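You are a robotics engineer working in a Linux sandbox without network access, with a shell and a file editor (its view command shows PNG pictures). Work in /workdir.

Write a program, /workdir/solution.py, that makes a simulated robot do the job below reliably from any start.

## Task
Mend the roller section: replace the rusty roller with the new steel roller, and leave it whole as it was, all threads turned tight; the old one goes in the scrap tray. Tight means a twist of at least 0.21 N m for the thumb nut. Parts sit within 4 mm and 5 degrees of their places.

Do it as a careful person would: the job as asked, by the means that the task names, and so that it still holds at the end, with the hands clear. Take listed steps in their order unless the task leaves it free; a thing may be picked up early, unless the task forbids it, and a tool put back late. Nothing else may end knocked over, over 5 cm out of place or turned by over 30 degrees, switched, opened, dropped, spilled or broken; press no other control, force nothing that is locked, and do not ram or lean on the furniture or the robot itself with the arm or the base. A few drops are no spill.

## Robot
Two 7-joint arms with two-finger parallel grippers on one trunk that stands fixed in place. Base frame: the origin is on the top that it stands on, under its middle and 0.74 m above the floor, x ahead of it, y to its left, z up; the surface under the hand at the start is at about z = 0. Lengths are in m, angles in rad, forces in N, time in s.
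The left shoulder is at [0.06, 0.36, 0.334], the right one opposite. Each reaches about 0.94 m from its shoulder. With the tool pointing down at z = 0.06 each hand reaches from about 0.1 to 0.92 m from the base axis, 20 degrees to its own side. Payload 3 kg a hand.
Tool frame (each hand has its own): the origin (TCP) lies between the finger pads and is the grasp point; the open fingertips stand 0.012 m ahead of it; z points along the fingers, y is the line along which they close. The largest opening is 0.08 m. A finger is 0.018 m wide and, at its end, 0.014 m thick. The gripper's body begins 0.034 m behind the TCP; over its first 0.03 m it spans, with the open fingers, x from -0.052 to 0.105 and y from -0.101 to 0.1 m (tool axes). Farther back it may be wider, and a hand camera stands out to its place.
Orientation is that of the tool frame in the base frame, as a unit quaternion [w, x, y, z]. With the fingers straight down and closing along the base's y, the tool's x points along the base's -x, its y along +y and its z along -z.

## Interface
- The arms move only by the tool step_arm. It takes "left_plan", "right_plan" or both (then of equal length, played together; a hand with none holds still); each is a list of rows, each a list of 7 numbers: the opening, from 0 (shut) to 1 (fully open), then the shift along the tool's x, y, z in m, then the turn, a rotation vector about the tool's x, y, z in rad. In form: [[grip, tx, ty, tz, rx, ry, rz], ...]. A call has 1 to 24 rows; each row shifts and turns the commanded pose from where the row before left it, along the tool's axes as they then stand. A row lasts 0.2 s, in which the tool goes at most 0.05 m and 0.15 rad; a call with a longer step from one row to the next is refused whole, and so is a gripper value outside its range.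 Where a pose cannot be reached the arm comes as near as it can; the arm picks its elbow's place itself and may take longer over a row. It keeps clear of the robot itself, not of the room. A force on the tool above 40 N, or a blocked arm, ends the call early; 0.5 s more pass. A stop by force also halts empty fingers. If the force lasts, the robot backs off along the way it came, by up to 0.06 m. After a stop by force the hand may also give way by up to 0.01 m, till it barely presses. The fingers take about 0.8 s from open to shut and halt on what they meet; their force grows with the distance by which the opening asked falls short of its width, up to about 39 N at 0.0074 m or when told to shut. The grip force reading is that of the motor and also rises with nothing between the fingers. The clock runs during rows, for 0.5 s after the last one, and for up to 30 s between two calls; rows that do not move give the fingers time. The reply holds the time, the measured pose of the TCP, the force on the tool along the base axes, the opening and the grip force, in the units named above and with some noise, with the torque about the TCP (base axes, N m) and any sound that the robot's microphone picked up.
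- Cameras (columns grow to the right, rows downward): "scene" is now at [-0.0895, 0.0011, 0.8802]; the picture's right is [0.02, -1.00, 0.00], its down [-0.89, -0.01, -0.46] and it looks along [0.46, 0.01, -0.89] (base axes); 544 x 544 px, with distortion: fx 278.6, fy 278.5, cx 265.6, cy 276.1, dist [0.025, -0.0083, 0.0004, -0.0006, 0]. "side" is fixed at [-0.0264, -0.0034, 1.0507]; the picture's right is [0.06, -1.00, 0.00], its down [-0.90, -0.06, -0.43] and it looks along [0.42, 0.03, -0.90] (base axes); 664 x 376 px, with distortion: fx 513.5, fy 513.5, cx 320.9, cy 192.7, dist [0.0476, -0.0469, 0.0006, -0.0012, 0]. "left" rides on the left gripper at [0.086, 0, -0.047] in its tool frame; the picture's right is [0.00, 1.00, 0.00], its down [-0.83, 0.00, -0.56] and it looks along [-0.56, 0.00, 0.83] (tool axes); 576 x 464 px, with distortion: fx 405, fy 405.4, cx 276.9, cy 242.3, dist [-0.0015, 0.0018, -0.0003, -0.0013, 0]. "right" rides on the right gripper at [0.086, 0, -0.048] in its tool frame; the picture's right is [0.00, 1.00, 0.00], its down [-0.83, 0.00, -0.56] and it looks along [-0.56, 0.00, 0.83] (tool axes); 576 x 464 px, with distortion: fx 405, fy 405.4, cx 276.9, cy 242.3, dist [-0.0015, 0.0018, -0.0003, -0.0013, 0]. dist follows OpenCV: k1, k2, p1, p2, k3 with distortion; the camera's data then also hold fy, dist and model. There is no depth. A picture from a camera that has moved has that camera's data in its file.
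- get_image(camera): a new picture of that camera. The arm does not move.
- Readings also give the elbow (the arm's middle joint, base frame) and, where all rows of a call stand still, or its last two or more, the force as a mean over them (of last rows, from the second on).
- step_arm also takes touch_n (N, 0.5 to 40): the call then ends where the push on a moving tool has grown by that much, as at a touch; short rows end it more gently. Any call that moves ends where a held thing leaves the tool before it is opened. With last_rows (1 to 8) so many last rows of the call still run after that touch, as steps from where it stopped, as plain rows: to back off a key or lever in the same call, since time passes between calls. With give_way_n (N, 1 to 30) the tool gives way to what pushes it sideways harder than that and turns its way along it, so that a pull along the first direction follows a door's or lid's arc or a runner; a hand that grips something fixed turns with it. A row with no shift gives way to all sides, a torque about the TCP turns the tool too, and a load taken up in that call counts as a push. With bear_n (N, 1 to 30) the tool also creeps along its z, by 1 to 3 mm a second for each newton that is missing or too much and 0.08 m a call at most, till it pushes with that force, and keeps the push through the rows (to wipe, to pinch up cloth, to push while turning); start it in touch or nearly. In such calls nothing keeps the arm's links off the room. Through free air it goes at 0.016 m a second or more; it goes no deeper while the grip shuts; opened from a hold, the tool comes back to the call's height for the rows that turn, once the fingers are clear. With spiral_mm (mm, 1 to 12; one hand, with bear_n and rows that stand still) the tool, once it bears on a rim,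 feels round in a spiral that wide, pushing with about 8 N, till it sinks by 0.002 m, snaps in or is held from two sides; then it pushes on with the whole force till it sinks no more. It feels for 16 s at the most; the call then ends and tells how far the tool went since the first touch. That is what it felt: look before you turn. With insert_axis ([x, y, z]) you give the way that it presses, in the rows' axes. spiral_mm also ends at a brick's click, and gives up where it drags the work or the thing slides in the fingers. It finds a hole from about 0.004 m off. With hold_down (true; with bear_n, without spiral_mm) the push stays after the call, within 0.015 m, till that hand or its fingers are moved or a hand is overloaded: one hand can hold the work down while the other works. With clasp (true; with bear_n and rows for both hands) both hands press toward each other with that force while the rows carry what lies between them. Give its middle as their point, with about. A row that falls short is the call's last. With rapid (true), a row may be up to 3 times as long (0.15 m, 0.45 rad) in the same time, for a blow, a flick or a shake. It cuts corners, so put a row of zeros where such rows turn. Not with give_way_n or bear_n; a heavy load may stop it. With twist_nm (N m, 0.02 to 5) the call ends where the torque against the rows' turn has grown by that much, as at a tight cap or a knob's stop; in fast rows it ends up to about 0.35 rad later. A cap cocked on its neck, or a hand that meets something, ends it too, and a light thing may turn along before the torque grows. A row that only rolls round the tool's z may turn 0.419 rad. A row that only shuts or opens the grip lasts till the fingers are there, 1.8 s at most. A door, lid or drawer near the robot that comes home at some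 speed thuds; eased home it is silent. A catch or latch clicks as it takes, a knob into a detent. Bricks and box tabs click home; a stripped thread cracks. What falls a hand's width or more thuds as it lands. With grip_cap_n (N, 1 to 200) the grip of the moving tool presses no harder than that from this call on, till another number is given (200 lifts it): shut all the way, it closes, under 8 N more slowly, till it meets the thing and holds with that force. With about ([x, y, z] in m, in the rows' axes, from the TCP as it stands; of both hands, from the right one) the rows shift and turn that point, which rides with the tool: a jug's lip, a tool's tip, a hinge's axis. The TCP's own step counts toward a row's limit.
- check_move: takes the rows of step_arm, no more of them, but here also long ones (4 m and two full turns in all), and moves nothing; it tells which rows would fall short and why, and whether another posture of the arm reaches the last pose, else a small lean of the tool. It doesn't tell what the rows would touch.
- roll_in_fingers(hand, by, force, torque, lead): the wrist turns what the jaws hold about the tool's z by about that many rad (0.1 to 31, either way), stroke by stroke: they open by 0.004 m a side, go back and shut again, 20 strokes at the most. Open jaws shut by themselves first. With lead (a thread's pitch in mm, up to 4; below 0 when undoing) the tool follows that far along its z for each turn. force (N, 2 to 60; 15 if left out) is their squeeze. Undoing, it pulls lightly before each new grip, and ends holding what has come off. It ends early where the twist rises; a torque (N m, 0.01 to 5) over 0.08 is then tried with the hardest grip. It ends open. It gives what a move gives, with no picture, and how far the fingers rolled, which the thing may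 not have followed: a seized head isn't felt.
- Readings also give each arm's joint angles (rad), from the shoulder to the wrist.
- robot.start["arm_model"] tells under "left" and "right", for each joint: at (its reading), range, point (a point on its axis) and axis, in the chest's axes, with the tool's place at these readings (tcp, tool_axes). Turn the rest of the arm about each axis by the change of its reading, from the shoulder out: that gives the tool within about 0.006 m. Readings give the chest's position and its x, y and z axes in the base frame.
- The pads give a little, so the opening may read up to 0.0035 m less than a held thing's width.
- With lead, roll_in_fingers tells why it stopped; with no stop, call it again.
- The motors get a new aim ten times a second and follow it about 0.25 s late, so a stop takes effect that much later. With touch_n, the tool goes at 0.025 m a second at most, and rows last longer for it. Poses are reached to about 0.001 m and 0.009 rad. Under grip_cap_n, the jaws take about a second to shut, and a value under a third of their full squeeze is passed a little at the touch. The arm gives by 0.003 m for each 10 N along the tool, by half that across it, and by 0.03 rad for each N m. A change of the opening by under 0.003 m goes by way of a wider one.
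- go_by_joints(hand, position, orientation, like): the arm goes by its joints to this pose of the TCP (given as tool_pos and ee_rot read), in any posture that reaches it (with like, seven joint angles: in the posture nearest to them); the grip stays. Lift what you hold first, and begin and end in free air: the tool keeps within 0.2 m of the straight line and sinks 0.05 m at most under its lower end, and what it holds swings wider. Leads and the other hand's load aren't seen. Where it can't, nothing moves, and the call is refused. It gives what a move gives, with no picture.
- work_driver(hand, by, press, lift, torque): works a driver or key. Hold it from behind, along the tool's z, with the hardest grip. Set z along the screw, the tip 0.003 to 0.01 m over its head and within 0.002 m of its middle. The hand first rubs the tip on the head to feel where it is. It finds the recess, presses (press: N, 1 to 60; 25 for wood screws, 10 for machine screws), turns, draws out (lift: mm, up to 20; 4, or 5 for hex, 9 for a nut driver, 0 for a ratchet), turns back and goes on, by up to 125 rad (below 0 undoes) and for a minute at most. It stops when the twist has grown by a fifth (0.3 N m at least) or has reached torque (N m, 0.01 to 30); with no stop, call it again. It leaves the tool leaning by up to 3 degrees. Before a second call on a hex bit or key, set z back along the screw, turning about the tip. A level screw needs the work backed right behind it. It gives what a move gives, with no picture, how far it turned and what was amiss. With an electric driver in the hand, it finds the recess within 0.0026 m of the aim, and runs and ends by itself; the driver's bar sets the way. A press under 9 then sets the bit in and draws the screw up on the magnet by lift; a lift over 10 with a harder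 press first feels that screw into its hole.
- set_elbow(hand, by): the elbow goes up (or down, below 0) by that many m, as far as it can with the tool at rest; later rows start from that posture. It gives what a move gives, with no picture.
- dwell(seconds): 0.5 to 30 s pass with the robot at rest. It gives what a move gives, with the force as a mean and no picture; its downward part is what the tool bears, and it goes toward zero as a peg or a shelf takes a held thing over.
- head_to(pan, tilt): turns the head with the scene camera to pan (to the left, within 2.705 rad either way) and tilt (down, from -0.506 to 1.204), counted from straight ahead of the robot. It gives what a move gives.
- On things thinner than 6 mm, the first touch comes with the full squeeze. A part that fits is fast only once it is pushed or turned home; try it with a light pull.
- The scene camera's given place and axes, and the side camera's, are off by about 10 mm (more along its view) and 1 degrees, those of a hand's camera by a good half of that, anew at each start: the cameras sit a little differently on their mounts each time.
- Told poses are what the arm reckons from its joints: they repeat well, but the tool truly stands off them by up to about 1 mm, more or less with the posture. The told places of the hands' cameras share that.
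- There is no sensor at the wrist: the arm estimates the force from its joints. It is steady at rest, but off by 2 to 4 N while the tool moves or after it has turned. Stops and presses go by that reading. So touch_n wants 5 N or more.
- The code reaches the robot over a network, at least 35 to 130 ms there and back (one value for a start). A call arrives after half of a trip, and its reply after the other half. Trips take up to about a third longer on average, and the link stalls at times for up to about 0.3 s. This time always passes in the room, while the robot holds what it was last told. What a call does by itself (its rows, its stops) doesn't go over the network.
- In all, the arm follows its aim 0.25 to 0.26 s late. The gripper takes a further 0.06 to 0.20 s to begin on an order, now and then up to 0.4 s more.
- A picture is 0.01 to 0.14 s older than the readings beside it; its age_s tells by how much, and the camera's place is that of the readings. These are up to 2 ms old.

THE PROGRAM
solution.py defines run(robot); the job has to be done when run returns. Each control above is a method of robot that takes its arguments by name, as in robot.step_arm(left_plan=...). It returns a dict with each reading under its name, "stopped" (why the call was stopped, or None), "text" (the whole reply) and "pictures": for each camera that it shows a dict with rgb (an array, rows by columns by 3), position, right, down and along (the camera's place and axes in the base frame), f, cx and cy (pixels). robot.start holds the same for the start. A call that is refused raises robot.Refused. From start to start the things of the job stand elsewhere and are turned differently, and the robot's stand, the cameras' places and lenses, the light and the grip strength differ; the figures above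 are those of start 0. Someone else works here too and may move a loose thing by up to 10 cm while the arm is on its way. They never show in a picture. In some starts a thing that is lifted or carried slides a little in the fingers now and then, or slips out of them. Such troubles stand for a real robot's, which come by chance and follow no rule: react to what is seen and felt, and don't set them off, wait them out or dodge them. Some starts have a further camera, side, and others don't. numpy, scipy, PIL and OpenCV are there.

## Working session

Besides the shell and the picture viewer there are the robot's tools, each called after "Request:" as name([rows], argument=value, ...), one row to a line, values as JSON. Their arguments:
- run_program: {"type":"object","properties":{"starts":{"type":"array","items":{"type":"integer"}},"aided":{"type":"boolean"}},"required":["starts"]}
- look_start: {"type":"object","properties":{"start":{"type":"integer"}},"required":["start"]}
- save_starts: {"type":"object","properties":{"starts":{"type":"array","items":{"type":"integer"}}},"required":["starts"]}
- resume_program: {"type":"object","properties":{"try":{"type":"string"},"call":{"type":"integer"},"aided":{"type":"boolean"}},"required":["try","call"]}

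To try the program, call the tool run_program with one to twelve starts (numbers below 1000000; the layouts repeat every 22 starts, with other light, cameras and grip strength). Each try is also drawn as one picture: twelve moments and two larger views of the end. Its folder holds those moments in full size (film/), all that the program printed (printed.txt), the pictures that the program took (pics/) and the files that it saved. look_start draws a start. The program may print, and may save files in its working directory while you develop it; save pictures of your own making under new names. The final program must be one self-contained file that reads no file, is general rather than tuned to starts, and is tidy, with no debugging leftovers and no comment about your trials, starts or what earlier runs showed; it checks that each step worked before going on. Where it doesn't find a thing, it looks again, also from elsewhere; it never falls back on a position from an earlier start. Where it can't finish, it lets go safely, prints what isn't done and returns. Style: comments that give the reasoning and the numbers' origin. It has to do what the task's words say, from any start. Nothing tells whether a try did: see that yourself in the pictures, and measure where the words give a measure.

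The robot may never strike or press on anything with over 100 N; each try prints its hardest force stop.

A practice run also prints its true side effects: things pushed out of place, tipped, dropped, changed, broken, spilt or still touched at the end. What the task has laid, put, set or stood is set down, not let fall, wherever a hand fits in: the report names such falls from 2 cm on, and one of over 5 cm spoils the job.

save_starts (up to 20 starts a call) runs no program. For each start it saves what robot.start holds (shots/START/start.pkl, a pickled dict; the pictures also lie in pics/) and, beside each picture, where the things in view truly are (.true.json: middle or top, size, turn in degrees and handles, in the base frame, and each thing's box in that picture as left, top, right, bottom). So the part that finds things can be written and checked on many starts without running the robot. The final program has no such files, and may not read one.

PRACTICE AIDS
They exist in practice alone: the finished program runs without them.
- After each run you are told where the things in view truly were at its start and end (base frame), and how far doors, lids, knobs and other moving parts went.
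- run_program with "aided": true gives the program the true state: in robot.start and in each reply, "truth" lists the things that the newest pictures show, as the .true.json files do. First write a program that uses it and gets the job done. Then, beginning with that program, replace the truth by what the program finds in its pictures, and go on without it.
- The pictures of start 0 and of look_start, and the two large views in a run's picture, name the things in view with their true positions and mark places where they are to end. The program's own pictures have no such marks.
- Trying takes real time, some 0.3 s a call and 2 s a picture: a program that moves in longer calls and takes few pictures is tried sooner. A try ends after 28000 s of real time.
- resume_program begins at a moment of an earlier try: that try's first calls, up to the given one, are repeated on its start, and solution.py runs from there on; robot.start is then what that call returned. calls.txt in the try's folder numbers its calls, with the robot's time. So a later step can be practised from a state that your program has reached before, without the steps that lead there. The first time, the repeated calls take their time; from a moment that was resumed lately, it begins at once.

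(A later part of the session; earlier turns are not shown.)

Request:
run_program(starts=[347,342,341,334,330,339,344,331,335,337,346,350], aided=true)

```text
start 347: the program ran to its end; ended at 1734 s after 975 calls; force stops 0; side effects: none; picture: runs/046_start347/film.png
truly, at the start (base frame, m): roller section frame middle [0.282, -0.134, 0.039], turned -88.0 degrees; steel roller middle [0.17, -0.138, 0.045], turned -88.0 degrees; steel roller middle [0.158, 0.145, 0.028], turned -120.0 degrees; steel roller middle [0.32, -0.133, 0.045], turned -88.0 degrees; steel roller middle [0.395, -0.131, 0.045], turned -88.0 degrees; yellow keeper bar middle [0.279, -0.02, 0.057], turned -88.0 degrees; yellow keeper bar middle [0.286, -0.248, 0.057], turned -88.0 degrees; thumb nut middle [0.279, -0.02, 0.072], turned -88.0 degrees; thumb nut middle [0.286, -0.248, 0.072], turned -88.0 degrees; rusty roller middle [0.245, -0.136, 0.045], turned -88.0 degrees; scrap tray top [0.265, -0.465, 0.004], turned -90.0 degrees; leaflet middle [0.665, -0.235, 0.133], turned -98.0 degrees; scrap tray middle [0.265, -0.465, 0.02], turned -90.0 degrees; safety goggles middle [0.68, -0.67, 0.037], turned -65.0 degrees
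truly, at the end (base frame, m): roller section frame middle [0.282, -0.134, 0.039], turned -88.0 degrees; steel roller middle [0.17, -0.138, 0.045], turned -88.0 degrees; steel roller middle [0.356, 0.366, 0.02], turned -142.0 degrees; steel roller middle [0.32, -0.133, 0.045], turned -88.0 degrees; steel roller middle [0.395, -0.131, 0.045], turned -88.0 degrees; yellow keeper bar middle [0.385, 0.275, 0.007], turned -43.0 degrees; yellow keeper bar middle [0.4, 0.184, 0.007], turned -43.0 degrees; thumb nut middle [0.43, 0.109, 0.008], turned -130.0 degrees; thumb nut middle [0.385, -0.356, 0.008], turned -68.0 degrees; rusty roller middle [0.267, -0.455, 0.024], turned -91.0 degrees; scrap tray top [0.265, -0.465, 0.004], turned -90.0 degrees
truly, parts that move: tool box lid turns from 0 (shut) to 105 (open) degrees: -0 at the start, -0 to -0 on the way, -0 at the end
e brought into the hand.
[ 861  1531] Trouble: the new roller cannot be brought into the hand.
[ 968  1716] Trouble: the new roller cannot be brought into the hand.
[ 975  1734] Not done: put on the new roller, put on the keeper, put on the keeper, put on the thumb nut, put 
[ 975  1734] END cpu 292

start 342: the program ran to its end; ended at 1720 s after 1025 calls; force stops 0; side effects: none; picture: runs/046_start342/film.png
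truly, at the start (base frame, m): roller section frame middle [0.311, 0.15, 0.039], turned -80.0 degrees; steel roller middle [0.2, 0.131, 0.045], turned -80.0 degrees; steel roller middle [0.422, 0.457, 0.02], turned 115.0 degrees; steel roller middle [0.348, 0.156, 0.045], turned -80.0 degrees; steel roller middle [0.422, 0.168, 0.045], turned -80.0 degrees; yellow keeper bar middle [0.292, 0.262, 0.057], turned -80.0 degrees; yellow keeper bar middle [0.33, 0.037, 0.057], turned -80.0 degrees; thumb nut middle [0.292, 0.262, 0.072], turned -80.0 degrees; thumb nut middle [0.33, 0.037, 0.072], turned -80.0 degrees; rusty roller middle [0.274, 0.143, 0.045], turned -80.0 degrees; scrap tray top [0.265, -0.165, 0.004], turned -90.0 degrees; leaflet middle [0.681, 0.056, 0.133], turned -89.0 degrees; tool box lid middle [0.689, 0.62, 0.167], turned to -0.0 degrees (shut 0.0, open 105.0); tool box middle [0.69, 0.62, 0.062], turned -92.0 degrees; roller cradle middle [0.25, 0.46, 0.01], turned -90.0 degrees
truly, at the end (base frame, m): roller section frame middle [0.311, 0.149, 0.039], turned -81.0 degrees; steel roller middle [0.2, 0.131, 0.045], turned -81.0 degrees; steel roller middle [0.445, 0.622, 0.02], turned 113.0 degrees; steel roller middle [0.348, 0.156, 0.045], turned -80.0 degrees; steel roller middle [0.422, 0.168, 0.045], turned -80.0 degrees; yellow keeper bar middle [0.445, -0.37, 0.007], turned -35.0 degrees; yellow keeper bar middle [0.435, -0.326, 0.007], turned -36.0 degrees; thumb nut middle [0.341, 0.381, 0.008], turned -102.0 degrees; thumb nut middle [0.431, -0.1, 0.008], turned -133.0 degrees; rusty roller middle [0.265, -0.167, 0.024], turned 90.0 degrees; scrap tray top [0.265, -0.165, 0.004], turned -90.0 degrees
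truly, parts that move: tool box lid turns from 0 (shut) to 105 (open) degrees: -0 at the start, -0 to -0 on the way, -0 at the end
e brought into the hand.
[ 911  1540] Trouble: the new roller cannot be brought into the hand.
[1019  1706] Trouble: the new roller cannot be brought into the hand.
[1025  1720] Not done: put on the new roller, put on the keeper, put on the keeper, put on the thumb nut, put 
[1025  1720] END cpu 192

start 341: the program ran to its end; ended at 1448 s after 845 calls; force stops 0; side effects: none; picture: runs/046_start341/film.png
truly, at the start (base frame, m): roller section frame middle [0.309, -0.143, 0.039], turned -97.0 degrees; steel roller middle [0.197, -0.131, 0.045], turned -97.0 degrees; steel roller middle [0.176, 0.14, 0.028], turned -95.0 degrees; steel roller middle [0.346, -0.148, 0.045], turned -97.0 degrees; steel roller middle [0.421, -0.156, 0.045], turned -97.0 degrees; yellow keeper bar middle [0.322, -0.03, 0.057], turned -97.0 degrees; yellow keeper bar middle [0.296, -0.257, 0.057], turned -97.0 degrees; thumb nut middle [0.322, -0.03, 0.072], turned -97.0 degrees; thumb nut middle [0.296, -0.257, 0.072], turned -97.0 degrees; rusty roller middle [0.272, -0.139, 0.045], turned -97.0 degrees; scrap tray top [0.265, -0.465, 0.004], turned -90.0 degrees; leaflet middle [0.655, -0.273, 0.133], turned -83.0 degrees; tool box lid middle [0.689, 0.32, 0.167], turned to -0.0 degrees (shut 0.0, open 105.0); scrap tray middle [0.265, -0.465, 0.02], turned -90.0 degrees; safety goggles middle [0.68, -0.67, 0.037], turned -65.0 degrees; tool box middle [0.69, 0.32, 0.062], turned -92.0 degrees
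truly, at the end (base frame, m): roller section frame middle [0.309, -0.143, 0.039], turned -97.0 degrees; steel roller middle [0.197, -0.131, 0.045], turned -97.0 degrees; steel roller middle [0.34, 0.351, 0.02], turned -123.0 degrees; steel roller middle [0.346, -0.148, 0.045], turned -97.0 degrees; steel roller middle [0.421, -0.156, 0.045], turned -97.0 degrees; yellow keeper bar middle [0.34, 0.184, 0.007], turned -29.0 degrees; yellow keeper bar middle [0.399, 0.184, 0.007], turned -29.0 degrees; thumb nut middle [0.444, 0.095, 0.008], turned -136.0 degrees; thumb nut middle [0.459, 0.395, 0.008], turned -167.0 degrees; rusty roller middle [0.266, -0.456, 0.024], turned -90.0 degrees; scrap tray top [0.265, -0.465, 0.004], turned -90.0 degrees
truly, parts that move: tool box lid turns from 0 (shut) to 105 (open) degrees: -0 at the start, -0 to -0 on the way, -0 at the end
uble: the right arm stopped in row 8 (right hand): the held thing left the tool; the commanded
[ 838  1432] Trouble: the new roller cannot be brought into the hand.
[ 845  1448] Not done: put on the new roller, put on the keeper, put on the keeper, put on the thumb nut, put 
[ 845  1448] END cpu 229

start 334: the program ran to its end; ended at 1286 s after 1439 calls; force stops 0; side effects: none; picture: runs/046_start334/film.png
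truly, at the start (base frame, m): roller section frame middle [0.276, 0.13, 0.039], turned -81.0 degrees; steel roller middle [0.165, 0.113, 0.045], turned -81.0 degrees; steel roller middle [0.256, 0.428, 0.028], turned -56.0 degrees; steel roller middle [0.313, 0.136, 0.045], turned -81.0 degrees; steel roller middle [0.387, 0.147, 0.045], turned -81.0 degrees; yellow keeper bar middle [0.259, 0.243, 0.057], turned -81.0 degrees; yellow keeper bar middle [0.293, 0.017, 0.057], turned -81.0 degrees; thumb nut middle [0.259, 0.243, 0.072], turned -81.0 degrees; thumb nut middle [0.293, 0.017, 0.072], turned -81.0 degrees; rusty roller middle [0.239, 0.124, 0.045], turned -81.0 degrees; scrap tray top [0.265, -0.215, 0.004], turned -90.0 degrees; leaflet middle [0.64, 0.072, 0.133], turned -74.0 degrees; roller cradle middle [0.256, 0.428, 0.01], turned -56.0 degrees; tool box lid middle [0.689, 0.57, 0.167], turned to -0.0 degrees (shut 0.0, open 105.0)
truly, at the end (base frame, m): roller section frame middle [0.276, 0.13, 0.039], turned -81.0 degrees; steel roller middle [0.165, 0.113, 0.045], turned -81.0 degrees; steel roller middle [0.256, 0.428, 0.028], turned -56.0 degrees; steel roller middle [0.313, 0.136, 0.045], turned -81.0 degrees; steel roller middle [0.387, 0.147, 0.045], turned -81.0 degrees; yellow keeper bar middle [0.4, -0.311, 0.007], turned -14.0 degrees; yellow keeper bar middle [0.474, -0.22, 0.007], turned -14.0 degrees; thumb nut middle [0.49, -0.475, 0.008], turned -134.0 degrees; thumb nut middle [0.43, -0.099, 0.008], turned -133.0 degrees; rusty roller middle [0.474, -0.4, 0.02], turned 57.0 degrees; scrap tray top [0.265, -0.215, 0.004], turned -90.0 degrees
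truly, parts that move: tool box lid turns from 0 (shut) to 105 (open) degrees: -0 at the start, -0 to -0 on the way, -0 at the end
[ 500   682] Trouble: the rusty roller is no longer where it was.
[1434  1276] Trouble: the rusty roller cannot be brought into the hand.
[1439  1286] Not done: ABORT
[1439  1286] END cpu 296

start 330: the program ran to its end; ended at 1603 s after 886 calls; force stops 0; side effects: none; picture: runs/046_start330/film.png
truly, at the start (base frame, m): roller section frame middle [0.354, 0.014, 0.039], turned -80.0 degrees; steel roller middle [0.244, -0.006, 0.045], turned -80.0 degrees; steel roller middle [0.273, 0.345, 0.028], turned -71.0 degrees; steel roller middle [0.391, 0.021, 0.045], turned -80.0 degrees; steel roller middle [0.465, 0.034, 0.045], turned -80.0 degrees; yellow keeper bar middle [0.334, 0.127, 0.057], turned -80.0 degrees; yellow keeper bar middle [0.374, -0.098, 0.057], turned -80.0 degrees; thumb nut middle [0.334, 0.127, 0.072], turned -80.0 degrees; thumb nut middle [0.374, -0.098, 0.072], turned -80.0 degrees; rusty roller middle [0.317, 0.008, 0.045], turned -80.0 degrees; scrap tray top [0.265, -0.315, 0.004], turned -90.0 degrees; safety goggles middle [0.68, -0.52, 0.037], turned -65.0 degrees; leaflet middle [0.695, -0.045, 0.133], turned -91.0 degrees; tool box lid middle [0.689, 0.47, 0.167], turned to -0.0 degrees (shut 0.0, open 105.0); scrap tray middle [0.265, -0.315, 0.02], turned -90.0 degrees
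truly, at the end (base frame, m): roller section frame middle [0.354, 0.014, 0.039], turned -80.0 degrees; steel roller middle [0.244, -0.006, 0.045], turned -80.0 degrees; steel roller middle [0.273, 0.345, 0.028], turned -71.0 degrees; steel roller middle [0.391, 0.021, 0.045], turned -80.0 degrees; steel roller middle [0.465, 0.034, 0.045], turned -80.0 degrees; yellow keeper bar middle [0.334, 0.127, 0.057], turned -80.0 degrees; yellow keeper bar middle [0.374, -0.098, 0.057], turned -80.0 degrees; thumb nut middle [0.334, 0.127, 0.072], turned -80.0 degrees; thumb nut middle [0.383, -0.132, 0.008], turned 110.0 degrees; rusty roller middle [0.317, 0.008, 0.045], turned -80.0 degrees; scrap tray top [0.265, -0.315, 0.004], turned -90.0 degrees
truly, parts that move: tool box lid turns from 0 (shut) to 105 (open) degrees: -0 at the start, -0 to -0 on the way, -0 at the end
[ 273   527] Trouble: the thumb nut is not in the fingers.
[ 478   884] Trouble: the left arm stopped in row 3 (left hand): the held thing left the tool; the commanded p
[ 886  1603] Not done: ABORT
[ 886  1603] END cpu 167

start 339: the program ran to its end; ended at 1491 s after 761 calls; force stops 0; side effects: none; picture: runs/046_start339/film.png
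truly, at the start (base frame, m): roller section frame middle [0.279, 0.081, 0.039], turned -86.0 degrees; steel roller middle [0.166, 0.073, 0.045], turned -86.0 degrees; steel roller middle [0.346, 0.383, 0.028], turned -76.0 degrees; steel roller middle [0.316, 0.083, 0.045], turned -86.0 degrees; steel roller middle [0.391, 0.089, 0.045], turned -86.0 degrees; yellow keeper bar middle [0.271, 0.195, 0.057], turned -86.0 degrees; yellow keeper bar middle [0.286, -0.033, 0.057], turned -86.0 degrees; thumb nut middle [0.271, 0.195, 0.072], turned -86.0 degrees; thumb nut middle [0.286, -0.033, 0.072], turned -86.0 degrees; rusty roller middle [0.241, 0.078, 0.045], turned -86.0 degrees; scrap tray top [0.265, -0.265, 0.004], turned -90.0 degrees; leaflet middle [0.601, -0.029, 0.133], turned -98.0 degrees; tool box lid middle [0.689, 0.52, 0.167], turned to -0.0 degrees (shut 0.0, open 105.0); roller cradle middle [0.346, 0.383, 0.01], turned -76.0 degrees; tool box middle [0.69, 0.52, 0.062], turned -92.0 degrees; safety goggles middle [0.68, -0.47, 0.037], turned -65.0 degrees
truly, at the end (base frame, m): roller section frame middle [0.279, 0.081, 0.039], turned -86.0 degrees; steel roller middle [0.166, 0.073, 0.045], turned -86.0 degrees; steel roller middle [0.346, 0.383, 0.028], turned -77.0 degrees; steel roller middle [0.316, 0.083, 0.045], turned -86.0 degrees; steel roller middle [0.391, 0.089, 0.045], turned -86.0 degrees; yellow keeper bar middle [0.271, 0.195, 0.057], turned -86.0 degrees; yellow keeper bar middle [0.286, -0.033, 0.057], turned -86.0 degrees; thumb nut middle [0.314, 0.22, 0.015], turned 10.0 degrees; thumb nut middle [0.286, -0.033, 0.072], turned -86.0 degrees; rusty roller middle [0.241, 0.078, 0.045], turned -86.0 degrees; scrap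 tray top [0.265, -0.265, 0.004], turned -90.0 degrees
truly, parts that move: tool box lid turns from 0 (shut) to 105 (open) degrees: -0 at the start, -0 to -0 on the way, -0 at the end
[ 575   977] Trouble: the thumb nut is no longer where it was.
[ 761  1491] Not done: ABORT
[ 761  1491] END cpu 318

start 344: the program ran to its end; ended at 1601 s after 905 calls; force stops 0; side effects: none; picture: runs/046_start344/film.png
truly, at the start (base frame, m): roller section frame middle [0.376, -0.003, 0.039], turned -90.0 degrees; steel roller middle [0.263, -0.003, 0.045], turned -90.0 degrees; steel roller middle [0.205, 0.283, 0.028], turned -102.0 degrees; steel roller middle [0.413, -0.003, 0.045], turned -90.0 degrees; steel roller middle [0.488, -0.003, 0.045], turned -90.0 degrees; yellow keeper bar middle [0.376, 0.111, 0.057], turned -90.0 degrees; yellow keeper bar middle [0.376, -0.117, 0.057], turned -90.0 degrees; thumb nut middle [0.376, 0.111, 0.072], turned -90.0 degrees; thumb nut middle [0.376, -0.117, 0.072], turned -90.0 degrees; rusty roller middle [0.338, -0.003, 0.045], turned -90.0 degrees; scrap tray top [0.265, -0.365, 0.004], turned -90.0 degrees; leaflet middle [0.689, -0.054, 0.133], turned -87.0 degrees; tool box lid middle [0.689, 0.42, 0.167], turned to -0.0 degrees (shut 0.0, open 105.0); safety goggles middle [0.68, -0.57, 0.037], turned -65.0 degrees; scrap tray middle [0.265, -0.365, 0.02], turned -90.0 degrees; tool box middle [0.69, 0.42, 0.062], turned -92.0 degrees
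truly, at the end (base frame, m): roller section frame middle [0.376, -0.003, 0.039], turned -90.0 degrees; steel roller middle [0.263, -0.003, 0.045], turned -90.0 degrees; steel roller middle [0.205, 0.283, 0.028], turned -102.0 degrees; steel roller middle [0.413, -0.003, 0.045], turned -90.0 degrees; steel roller middle [0.488, -0.003, 0.045], turned -90.0 degrees; yellow keeper bar middle [0.376, 0.111, 0.057], turned -90.0 degrees; yellow keeper bar middle [0.376, -0.117, 0.057], turned -90.0 degrees; thumb nut middle [0.376, 0.111, 0.072], turned -90.0 degrees; thumb nut middle [0.397, -0.222, 0.008], turned 34.0 degrees; rusty roller middle [0.338, -0.003, 0.045], turned -90.0 degrees; scrap tray top [0.265, -0.365, 0.004], turned -90.0 degrees; scrap tray middle [0.265, -0.365, 0.02], turned -90.0 degrees; leaflet middle [0.689, -0.054, 0.133], turned -87.0 degrees; safety goggles middle [0.68, -0.57, 0.037], turned -65.0 degrees
truly, parts that move: tool box lid turns from 0 (shut) to 105 (open) degrees: -0 at the start, -0 to -0 on the way, -0 at the end
ngers.
[ 543   942] Trouble: the thumb nut is no longer where it was.
[ 598  1035] Trouble: the part slipped out of the fingers.
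[ 807  1401] Trouble: the thumb nut is not in the fingers.
[ 894  1581] Trouble: the part slipped out of the fingers.
[ 905  1601] Not done: ABORT
[ 905  1601] END cpu 180

start 331: the program ran to its end; ended at 1603 s after 848 calls; force stops 0; side effects: rs nut0 is still touched; picture: runs/046_start331/film.png
truly, at the start (base frame, m): roller section frame middle [0.283, -0.036, 0.039], turned -94.0 degrees; steel roller middle [0.171, -0.028, 0.045], turned -94.0 degrees; steel roller middle [0.202, 0.291, 0.028], turned -104.0 degrees; steel roller middle [0.321, -0.039, 0.045], turned -94.0 degrees; steel roller middle [0.396, -0.044, 0.045], turned -94.0 degrees; yellow keeper bar middle [0.292, 0.078, 0.057], turned -94.0 degrees; yellow keeper bar middle [0.275, -0.15, 0.057], turned -94.0 degrees; thumb nut middle [0.292, 0.078, 0.072], turned -94.0 degrees; thumb nut middle [0.275, -0.15, 0.072], turned -94.0 degrees; rusty roller middle [0.246, -0.033, 0.045], turned -94.0 degrees; scrap tray top [0.265, -0.365, 0.004], turned -90.0 degrees; leaflet middle [0.582, -0.101, 0.133], turned -87.0 degrees; scrap tray middle [0.265, -0.365, 0.02], turned -90.0 degrees; safety goggles middle [0.68, -0.57, 0.037], turned -65.0 degrees; tool box lid middle [0.689, 0.42, 0.167], turned to -0.0 degrees (shut 0.0, open 105.0)
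truly, at the end (base frame, m): roller section frame middle [0.283, -0.036, 0.039], turned -94.0 degrees; steel roller middle [0.171, -0.028, 0.045], turned -94.0 degrees; steel roller middle [0.202, 0.291, 0.028], turned -104.0 degrees; steel roller middle [0.321, -0.039, 0.045], turned -94.0 degrees; steel roller middle [0.395, -0.044, 0.045], turned -94.0 degrees; yellow keeper bar middle [0.291, 0.077, 0.057], turned -94.0 degrees; yellow keeper bar middle [0.275, -0.15, 0.057], turned -94.0 degrees; thumb nut middle [0.386, 0.185, 0.021], turned 116.0 degrees; thumb nut middle [0.275, -0.15, 0.072], turned -94.0 degrees; rusty roller middle [0.246, -0.034, 0.045], turned -94.0 degrees; scrap tray top [0.265, -0.365, 0.004], turned -90.0 degrees; roller cradle middle [0.202, 0.291, 0.01], turned -104.0 degrees; leaflet middle [0.582, -0.101, 0.133], turned -87.0 degrees; tool box middle [0.69, 0.42, 0.062], turned -92.0 degrees; tool box lid middle [0.689, 0.42, 0.167], turned to -0.0 degrees (shut 0.0, open 105.0)
truly, parts that move: tool box lid turns from 0 (shut) to 105 (open) degrees: -0 at the start, -0 to -0 on the way, -0 at the end
[ 848  1603] Not done: ABORT
[ 848  1603] END cpu 193

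start 335: the program ran to its end; ended at 1603 s after 858 calls; force stops 0; side effects: none; picture: runs/046_start335/film.png
truly, at the start (base frame, m): roller section frame middle [0.385, 0.057, 0.039], turned -101.0 degrees; steel roller middle [0.275, 0.079, 0.045], turned -101.0 degrees; steel roller middle [0.32, 0.354, 0.028], turned -66.0 degrees; steel roller middle [0.422, 0.05, 0.045], turned -101.0 degrees; steel roller middle [0.496, 0.035, 0.045], turned -101.0 degrees; yellow keeper bar middle [0.408, 0.169, 0.057], turned -101.0 degrees; yellow keeper bar middle [0.363, -0.055, 0.057], turned -101.0 degrees; thumb nut middle [0.408, 0.169, 0.072], turned -101.0 degrees; thumb nut middle [0.363, -0.055, 0.072], turned -101.0 degrees; rusty roller middle [0.349, 0.065, 0.045], turned -101.0 degrees; scrap tray top [0.265, -0.265, 0.004], turned -90.0 degrees; leaflet middle [0.687, -0.035, 0.133], turned -90.0 degrees; tool box lid middle [0.689, 0.52, 0.167], turned to -0.0 degrees (shut 0.0, open 105.0); roller cradle middle [0.32, 0.354, 0.01], turned -66.0 degrees; scrap tray middle [0.265, -0.265, 0.02], turned -90.0 degrees; safety goggles middle [0.68, -0.47, 0.037], turned -65.0 degrees
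truly, at the end (base frame, m): roller section frame middle [0.385, 0.057, 0.039], turned -101.0 degrees; steel roller middle [0.275, 0.08, 0.045], turned -101.0 degrees; steel roller middle [0.32, 0.354, 0.028], turned -66.0 degrees; steel roller middle [0.422, 0.05, 0.045], turned -101.0 degrees; steel roller middle [0.496, 0.035, 0.045], turned -101.0 degrees; yellow keeper bar middle [0.341, -0.102, 0.007], turned 84.0 degrees; yellow keeper bar middle [0.363, -0.055, 0.057], turned -101.0 degrees; thumb nut middle [0.445, 0.306, 0.008], turned 3.0 degrees; thumb nut middle [0.363, -0.055, 0.072], turned -102.0 degrees; rusty roller middle [0.349, 0.065, 0.045], turned -101.0 degrees; scrap tray top [0.265, -0.265, 0.004], turned -90.0 degrees; scrap tray middle [0.265, -0.265, 0.02], turned -90.0 degrees
truly, parts that move: tool box lid turns from 0 (shut) to 105 (open) degrees: -0 at the start, -0 to -0 on the way, -0 at the end
[ 826  1518] Trouble: the keeper is no longer where it was.
[ 845  1569] Trouble: the keeper is no longer where it was.
[ 855  1594] Trouble: the keeper is no longer where it was.
[ 858  1603] Not done: ABORT
[ 858  1603] END cpu 351

start 337: the program ran to its end; ended at 863 s after 307 calls; force stops 0; side effects: none; picture: runs/046_start337/film.png
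truly, at the start (base frame, m): roller section frame middle [0.266, -0.049, 0.039], turned -78.0 degrees; steel roller middle [0.156, -0.071, 0.045], turned -78.0 degrees; steel roller middle [0.331, 0.275, 0.028], turned -77.0 degrees; steel roller middle [0.303, -0.041, 0.045], turned -78.0 degrees; steel roller middle [0.377, -0.026, 0.045], turned -78.0 degrees; yellow keeper bar middle [0.243, 0.063, 0.057], turned -78.0 degrees; yellow keeper bar middle [0.289, -0.16, 0.057], turned -78.0 degrees; thumb nut middle [0.243, 0.063, 0.072], turned -78.0 degrees; thumb nut middle [0.289, -0.16, 0.072], turned -78.0 degrees; rusty roller middle [0.23, -0.056, 0.045], turned -78.0 degrees; scrap tray top [0.265, -0.365, 0.004], turned -90.0 degrees; leaflet middle [0.63, -0.09, 0.133], turned -98.0 degrees; tool box lid middle [0.689, 0.42, 0.167], turned to -0.0 degrees (shut 0.0, open 105.0); safety goggles middle [0.68, -0.57, 0.037], turned -65.0 degrees; scrap tray middle [0.265, -0.365, 0.02], turned -90.0 degrees
truly, at the end (base frame, m): roller section frame middle [0.266, -0.049, 0.039], turned -78.0 degrees; steel roller middle [0.156, -0.071, 0.045], turned -78.0 degrees; steel roller middle [0.331, 0.275, 0.028], turned -77.0 degrees; steel roller middle [0.303, -0.041, 0.045], turned -78.0 degrees; steel roller middle [0.377, -0.026, 0.045], turned -78.0 degrees; yellow keeper bar middle [0.245, 0.053, 0.075], turned -78.0 degrees; yellow keeper bar middle [0.289, -0.16, 0.057], turned -78.0 degrees; thumb nut middle [0.22, 0.215, 0.008], turned 159.0 degrees; thumb nut middle [0.289, -0.16, 0.072], turned -78.0 degrees; rusty roller middle [0.23, -0.056, 0.045], turned -78.0 degrees; scrap tray top [0.265, -0.365, 0.004], turned -90.0 degrees
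truly, parts that move: tool box lid turns from 0 (shut) to 105 (open) degrees: -0 at the start, -0 to -0 on the way, -0 at the end
[ 307   862] Not done: ABORT
[ 307   862] END cpu 319

start 346: the program ran to its end; ended at 624 s after 228 calls; force stops 0; side effects: none; picture: runs/046_start346/film.png
truly, at the start (base frame, m): roller section frame middle [0.251, 0.037, 0.039], turned -89.0 degrees; steel roller middle [0.139, 0.035, 0.045], turned -89.0 degrees; steel roller middle [0.417, 0.256, 0.02], turned -12.0 degrees; steel roller middle [0.289, 0.037, 0.045], turned -89.0 degrees; steel roller middle [0.364, 0.038, 0.045], turned -89.0 degrees; yellow keeper bar middle [0.249, 0.151, 0.057], turned -89.0 degrees; yellow keeper bar middle [0.253, -0.077, 0.057], turned -89.0 degrees; thumb nut middle [0.249, 0.151, 0.072], turned -89.0 degrees; thumb nut middle [0.253, -0.077, 0.072], turned -89.0 degrees; rusty roller middle [0.214, 0.036, 0.045], turned -89.0 degrees; scrap tray top [0.265, -0.265, 0.004], turned -90.0 degrees; leaflet middle [0.697, 0.015, 0.133], turned -90.0 degrees; tool box lid middle [0.689, 0.52, 0.167], turned to -0.0 degrees (shut 0.0, open 105.0); safety goggles middle [0.68, -0.47, 0.037], turned -65.0 degrees
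truly, at the end (base frame, m): roller section frame middle [0.251, 0.037, 0.039], turned -89.0 degrees; steel roller middle [0.139, 0.035, 0.045], turned -89.0 degrees; steel roller middle [0.449, -0.03, 0.054], turned 19.0 degrees; steel roller middle [0.289, 0.037, 0.045], turned -89.0 degrees; steel roller middle [0.364, 0.038, 0.045], turned -89.0 degrees; yellow keeper bar middle [0.249, 0.151, 0.057], turned -89.0 degrees; yellow keeper bar middle [0.253, -0.077, 0.057], turned -89.0 degrees; thumb nut middle [0.249, 0.151, 0.072], turned -89.0 degrees; thumb nut middle [0.253, -0.077, 0.072], turned -89.0 degrees; rusty roller middle [0.214, 0.036, 0.045], turned -89.0 degrees; scrap tray top [0.265, -0.265, 0.004], turned -90.0 degrees
truly, parts that move: tool box lid turns from 0 (shut) to 105 (open) degrees: -0 at the start, -0 to -0 on the way, -0 at the end
[ 144   343] Trouble: neither arm reaches the new roller.
[ 209   567] Trouble: neither arm reaches the new roller.
[ 228   624] Not done: ABORT
[ 228   624] END cpu 149

start 350: the program ran to its end; ended at 621 s after 212 calls; force stops 0; side effects: none; picture: runs/046_start350/film.png
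truly, at the start (base frame, m): roller section frame middle [0.344, 0.066, 0.039], turned -94.0 degrees; steel roller middle [0.231, 0.073, 0.045], turned -94.0 degrees; steel roller middle [0.397, 0.338, 0.02], turned -116.0 degrees; steel roller middle [0.381, 0.063, 0.045], turned -94.0 degrees; steel roller middle [0.456, 0.058, 0.045], turned -94.0 degrees; yellow keeper bar middle [0.351, 0.179, 0.057], turned -94.0 degrees; yellow keeper bar middle [0.336, -0.048, 0.057], turned -94.0 degrees; thumb nut middle [0.351, 0.179, 0.072], turned -94.0 degrees; thumb nut middle [0.336, -0.048, 0.072], turned -94.0 degrees; rusty roller middle [0.306, 0.068, 0.045], turned -94.0 degrees; scrap tray top [0.265, -0.265, 0.004], turned -90.0 degrees; leaflet middle [0.616, -0.054, 0.133], turned -90.0 degrees; tool box lid middle [0.689, 0.52, 0.167], turned to -0.0 degrees (shut 0.0, open 105.0); safety goggles middle [0.68, -0.47, 0.037], turned -65.0 degrees; tool box middle [0.69, 0.52, 0.062], turned -92.0 degrees; roller cradle middle [0.25, 0.36, 0.01], turned -90.0 degrees
truly, at the end (base frame, m): roller section frame middle [0.344, 0.066, 0.039], turned -94.0 degrees; steel roller middle [0.231, 0.073, 0.045], turned -94.0 degrees; steel roller middle [0.412, -0.102, 0.02], turned 166.0 degrees; steel roller middle [0.381, 0.063, 0.045], turned -94.0 degrees; steel roller middle [0.456, 0.058, 0.045], turned -94.0 degrees; yellow keeper bar middle [0.351, 0.179, 0.057], turned -94.0 degrees; yellow keeper bar middle [0.336, -0.048, 0.057], turned -94.0 degrees; thumb nut middle [0.351, 0.179, 0.072], turned -94.0 degrees; thumb nut middle [0.336, -0.048, 0.072], turned -94.0 degrees; rusty roller middle [0.306, 0.068, 0.045], turned -94.0 degrees; scrap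 tray top [0.265, -0.265, 0.004], turned -90.0 degrees
truly, parts that move: tool box lid turns from 0 (shut) to 105 (open) degrees: -0 at the start, -0 to -0 on the way, -0 at the end
[ 204   581] Trouble: neither arm reaches the new roller.
[ 212   621] Not done: ABORT
[ 212   621] END cpu 233
```

```bash
cd /workdir; ls; wc -l src/*.py; diff -r src_v8 src | head -300
```

```text
__pycache__
cl.py
dbg.py
e1.py
e10.py
e11.py
e12.py
e13.py
e14.py
e15.py
e16.py
e17.py
e18.py
e19.py
e2.py
e3.py
e4.py
e5.py
e6.py
e7.py
e8.py
e9.py
ed.py
ex1.py
ex10.py
ex11.py
ex12.py
ex13.py
ex14.py
ex15.py
ex2.py
ex3.py
ex4.py
ex5.py
ex6.py
ex7.py
ex8.py
ex9.py
exc.py
fv.py
kin.py
lay.py
lg.sh
lib0.py
lib1.py
lib2.py
mk.sh
mont.py
off.py
pics
prep.py
r323.py
res.py
res2.py
runs
shots
show.py
sol_v8.py
solution.py
src
src_old
src_v1
src_v2
src_v3
src_v4
src_v5
src_v6
src_v7
src_v8
src_v9
start0
stress.py
stress2.py
t1.py
t10.py
t11.py
t12.py
t13.py
t14.py
t15.py
t16.py
t17.py
t18.py
t19.py
t2.py
t20.py
t21.py
t22.py
t23.py
t24.py
t25.py
t26.py
t27.py
t28.py
t29.py
t3.py
t30.py
t31.py
t32.py
t33.py
t34.py
t35.py
t36.py
t37.py
t38.py
t39.py
t4.py
t40.py
t41.py
t42.py
t43.py
t44.py
t45.py
t46.py
t47.py
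t48.py
t49.py
t5.py
t6.py
t7.py
t8.py
t9.py
tl.py
v
vt.py
x1.py
x2.py
   96 src/a_geom.py
  136 src/b_model.py
  277 src/c_vision.py
  227 src/d_arm.py
  111 src/e_things.py
  912 src/f_job.py
 1759 total
diff -r src_v8/d_arm.py src/d_arm.py
76a77,79
>     def cramped(self, place):
>         return apart(place, self.shoulder) < NEAREST
> 
diff -r src_v8/f_job.py src/f_job.py
14a15
> TIPS = np.array([0.009, 0.014, 0])  # how far the shut fingertips stand out from the hand's axis
224c225,229
<         if self.sunk(thing, pose) and not thing.round:
---
>         if on_edge(guess) and thing in self.keepers:
>             # Its holes are then in the shade. Its body alone tells no height, and must not win over a good flat fit.
>             share, pose = refine(view, thing.parts[:1], guess, slack * [1, 1, 0, 0, 0, 1])
>             share -= 0.07
>         elif self.sunk(thing, pose) and not thing.round:
459c464
<         elif share < thing.good or apart(pose, thing.pose) > 0.01:
---
>         elif share < thing.good or apart(pose, thing.pose) > (0.01 if opening else 0.03):
498a504
>         spine, shifts = point(pose, thing.spine(not thing.round)), []
502,503c508
<             return sorted(shifts, key=lambda shift: -min(self.room(pose[:3] + shift, but=thing), 0.012))
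<         spine, shifts = point(pose, thing.spine(not thing.round)), []
---
>             return sorted(shifts, key=lambda shift: -min(*self.room(spine + shift, but=thing), 0.02))
521a527
>                 standing, way = thing.pose, shift / np.linalg.norm(shift)
522a529,532
>                 if on_edge(standing):
>                     # Pressed on all its top it would only slide, so the tips take just 3.5 mm of its brink.
>                     brink = (thing.parts[0].corners @ rotation(standing).T @ way).max()
>                     arm.shift(way * (brink - 0.0035 + abs(way @ rotation(goal)) @ TIPS))
530a541,544
>     def relays(self, goals):
>         """True if the other arm should go on to the goals. Close to its shoulder, one may jam at its joints' ends."""
>         return any(self.arm.cramped(goal) and not self.serves(goal) for goal in goals[:1])
> 
533c547
<         for arm in self.arms_for(thing.pose, *goals):
---
>         for arm in sorted(self.arms_for(thing.pose, *goals), key=lambda arm: arm.cramped(thing.pose)):
542c556
<             tries = [(thing.holds, goals)] + [(thing.spare_holds(), ())] * thing.handled
---
>             tries = [(thing.holds, () if self.relays(goals) else goals)] + [(thing.spare_holds(), ())] * thing.handled
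564c578
<             # What is held in one of its spare holds is laid in the open and taken anew.
---
>             # What is in a spare hold or in the wrong hand is laid in the open and taken anew.
566c580
<             if leaning or abs(self.in_hand[0] + thing.holds[0][0]) > 0.022:
---
>             if leaning or abs(self.in_hand[0] + thing.holds[0][0]) > 0.022 or self.relays(goals):
659a674,679
>     def release(self):
>         """The last resort: the load is set down on whatever lies under it."""
>         self.arm.feel(at_height(self.arm.pose, 0), 6, step=0.002)
>         self.held.pose = compose(self.arm.pose, self.in_hand)
>         self.let_go(self.held)
> 
684,685c704,706
<         # The arm that will put the thing back must reach it too.
<         strain = arm.strain(places) + self.arms_for(point(self.frame.pose, thing.seat[:3]))[0].strain(places)
---
>         # The arm that will take the thing on to its goal must reach it too.
>         goal = self.tray.pose if thing is self.old else compose(self.frame.pose, thing.seat)
>         strain = arm.strain(places) + self.arms_for(goal)[0].strain(places)
834,835c855,860
<         arm.go(moved(at_height(arm.pose, max(arm.pose[2], CARRY)), arm.retreat(arm.pose)), step=0.01)
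<         if afresh or arm.twisted():
---
>         arm.shift(max(CARRY - arm.pose[2], 0) * UP + arm.retreat(arm.pose))
>         # An arm that has not got there is jammed. It comes free by its joints, for which the hand must be empty.
>         jammed = arm.pose[2] < CARRY - 0.02
>         if jammed and self.held:
>             self.release()
>         if afresh or jammed or arm.twisted():
863,864c888
<             self.arm.feel(at_height(self.arm.pose, 0), 6, step=0.002)
<             self.let_go(self.held)
---
>             self.release()
```

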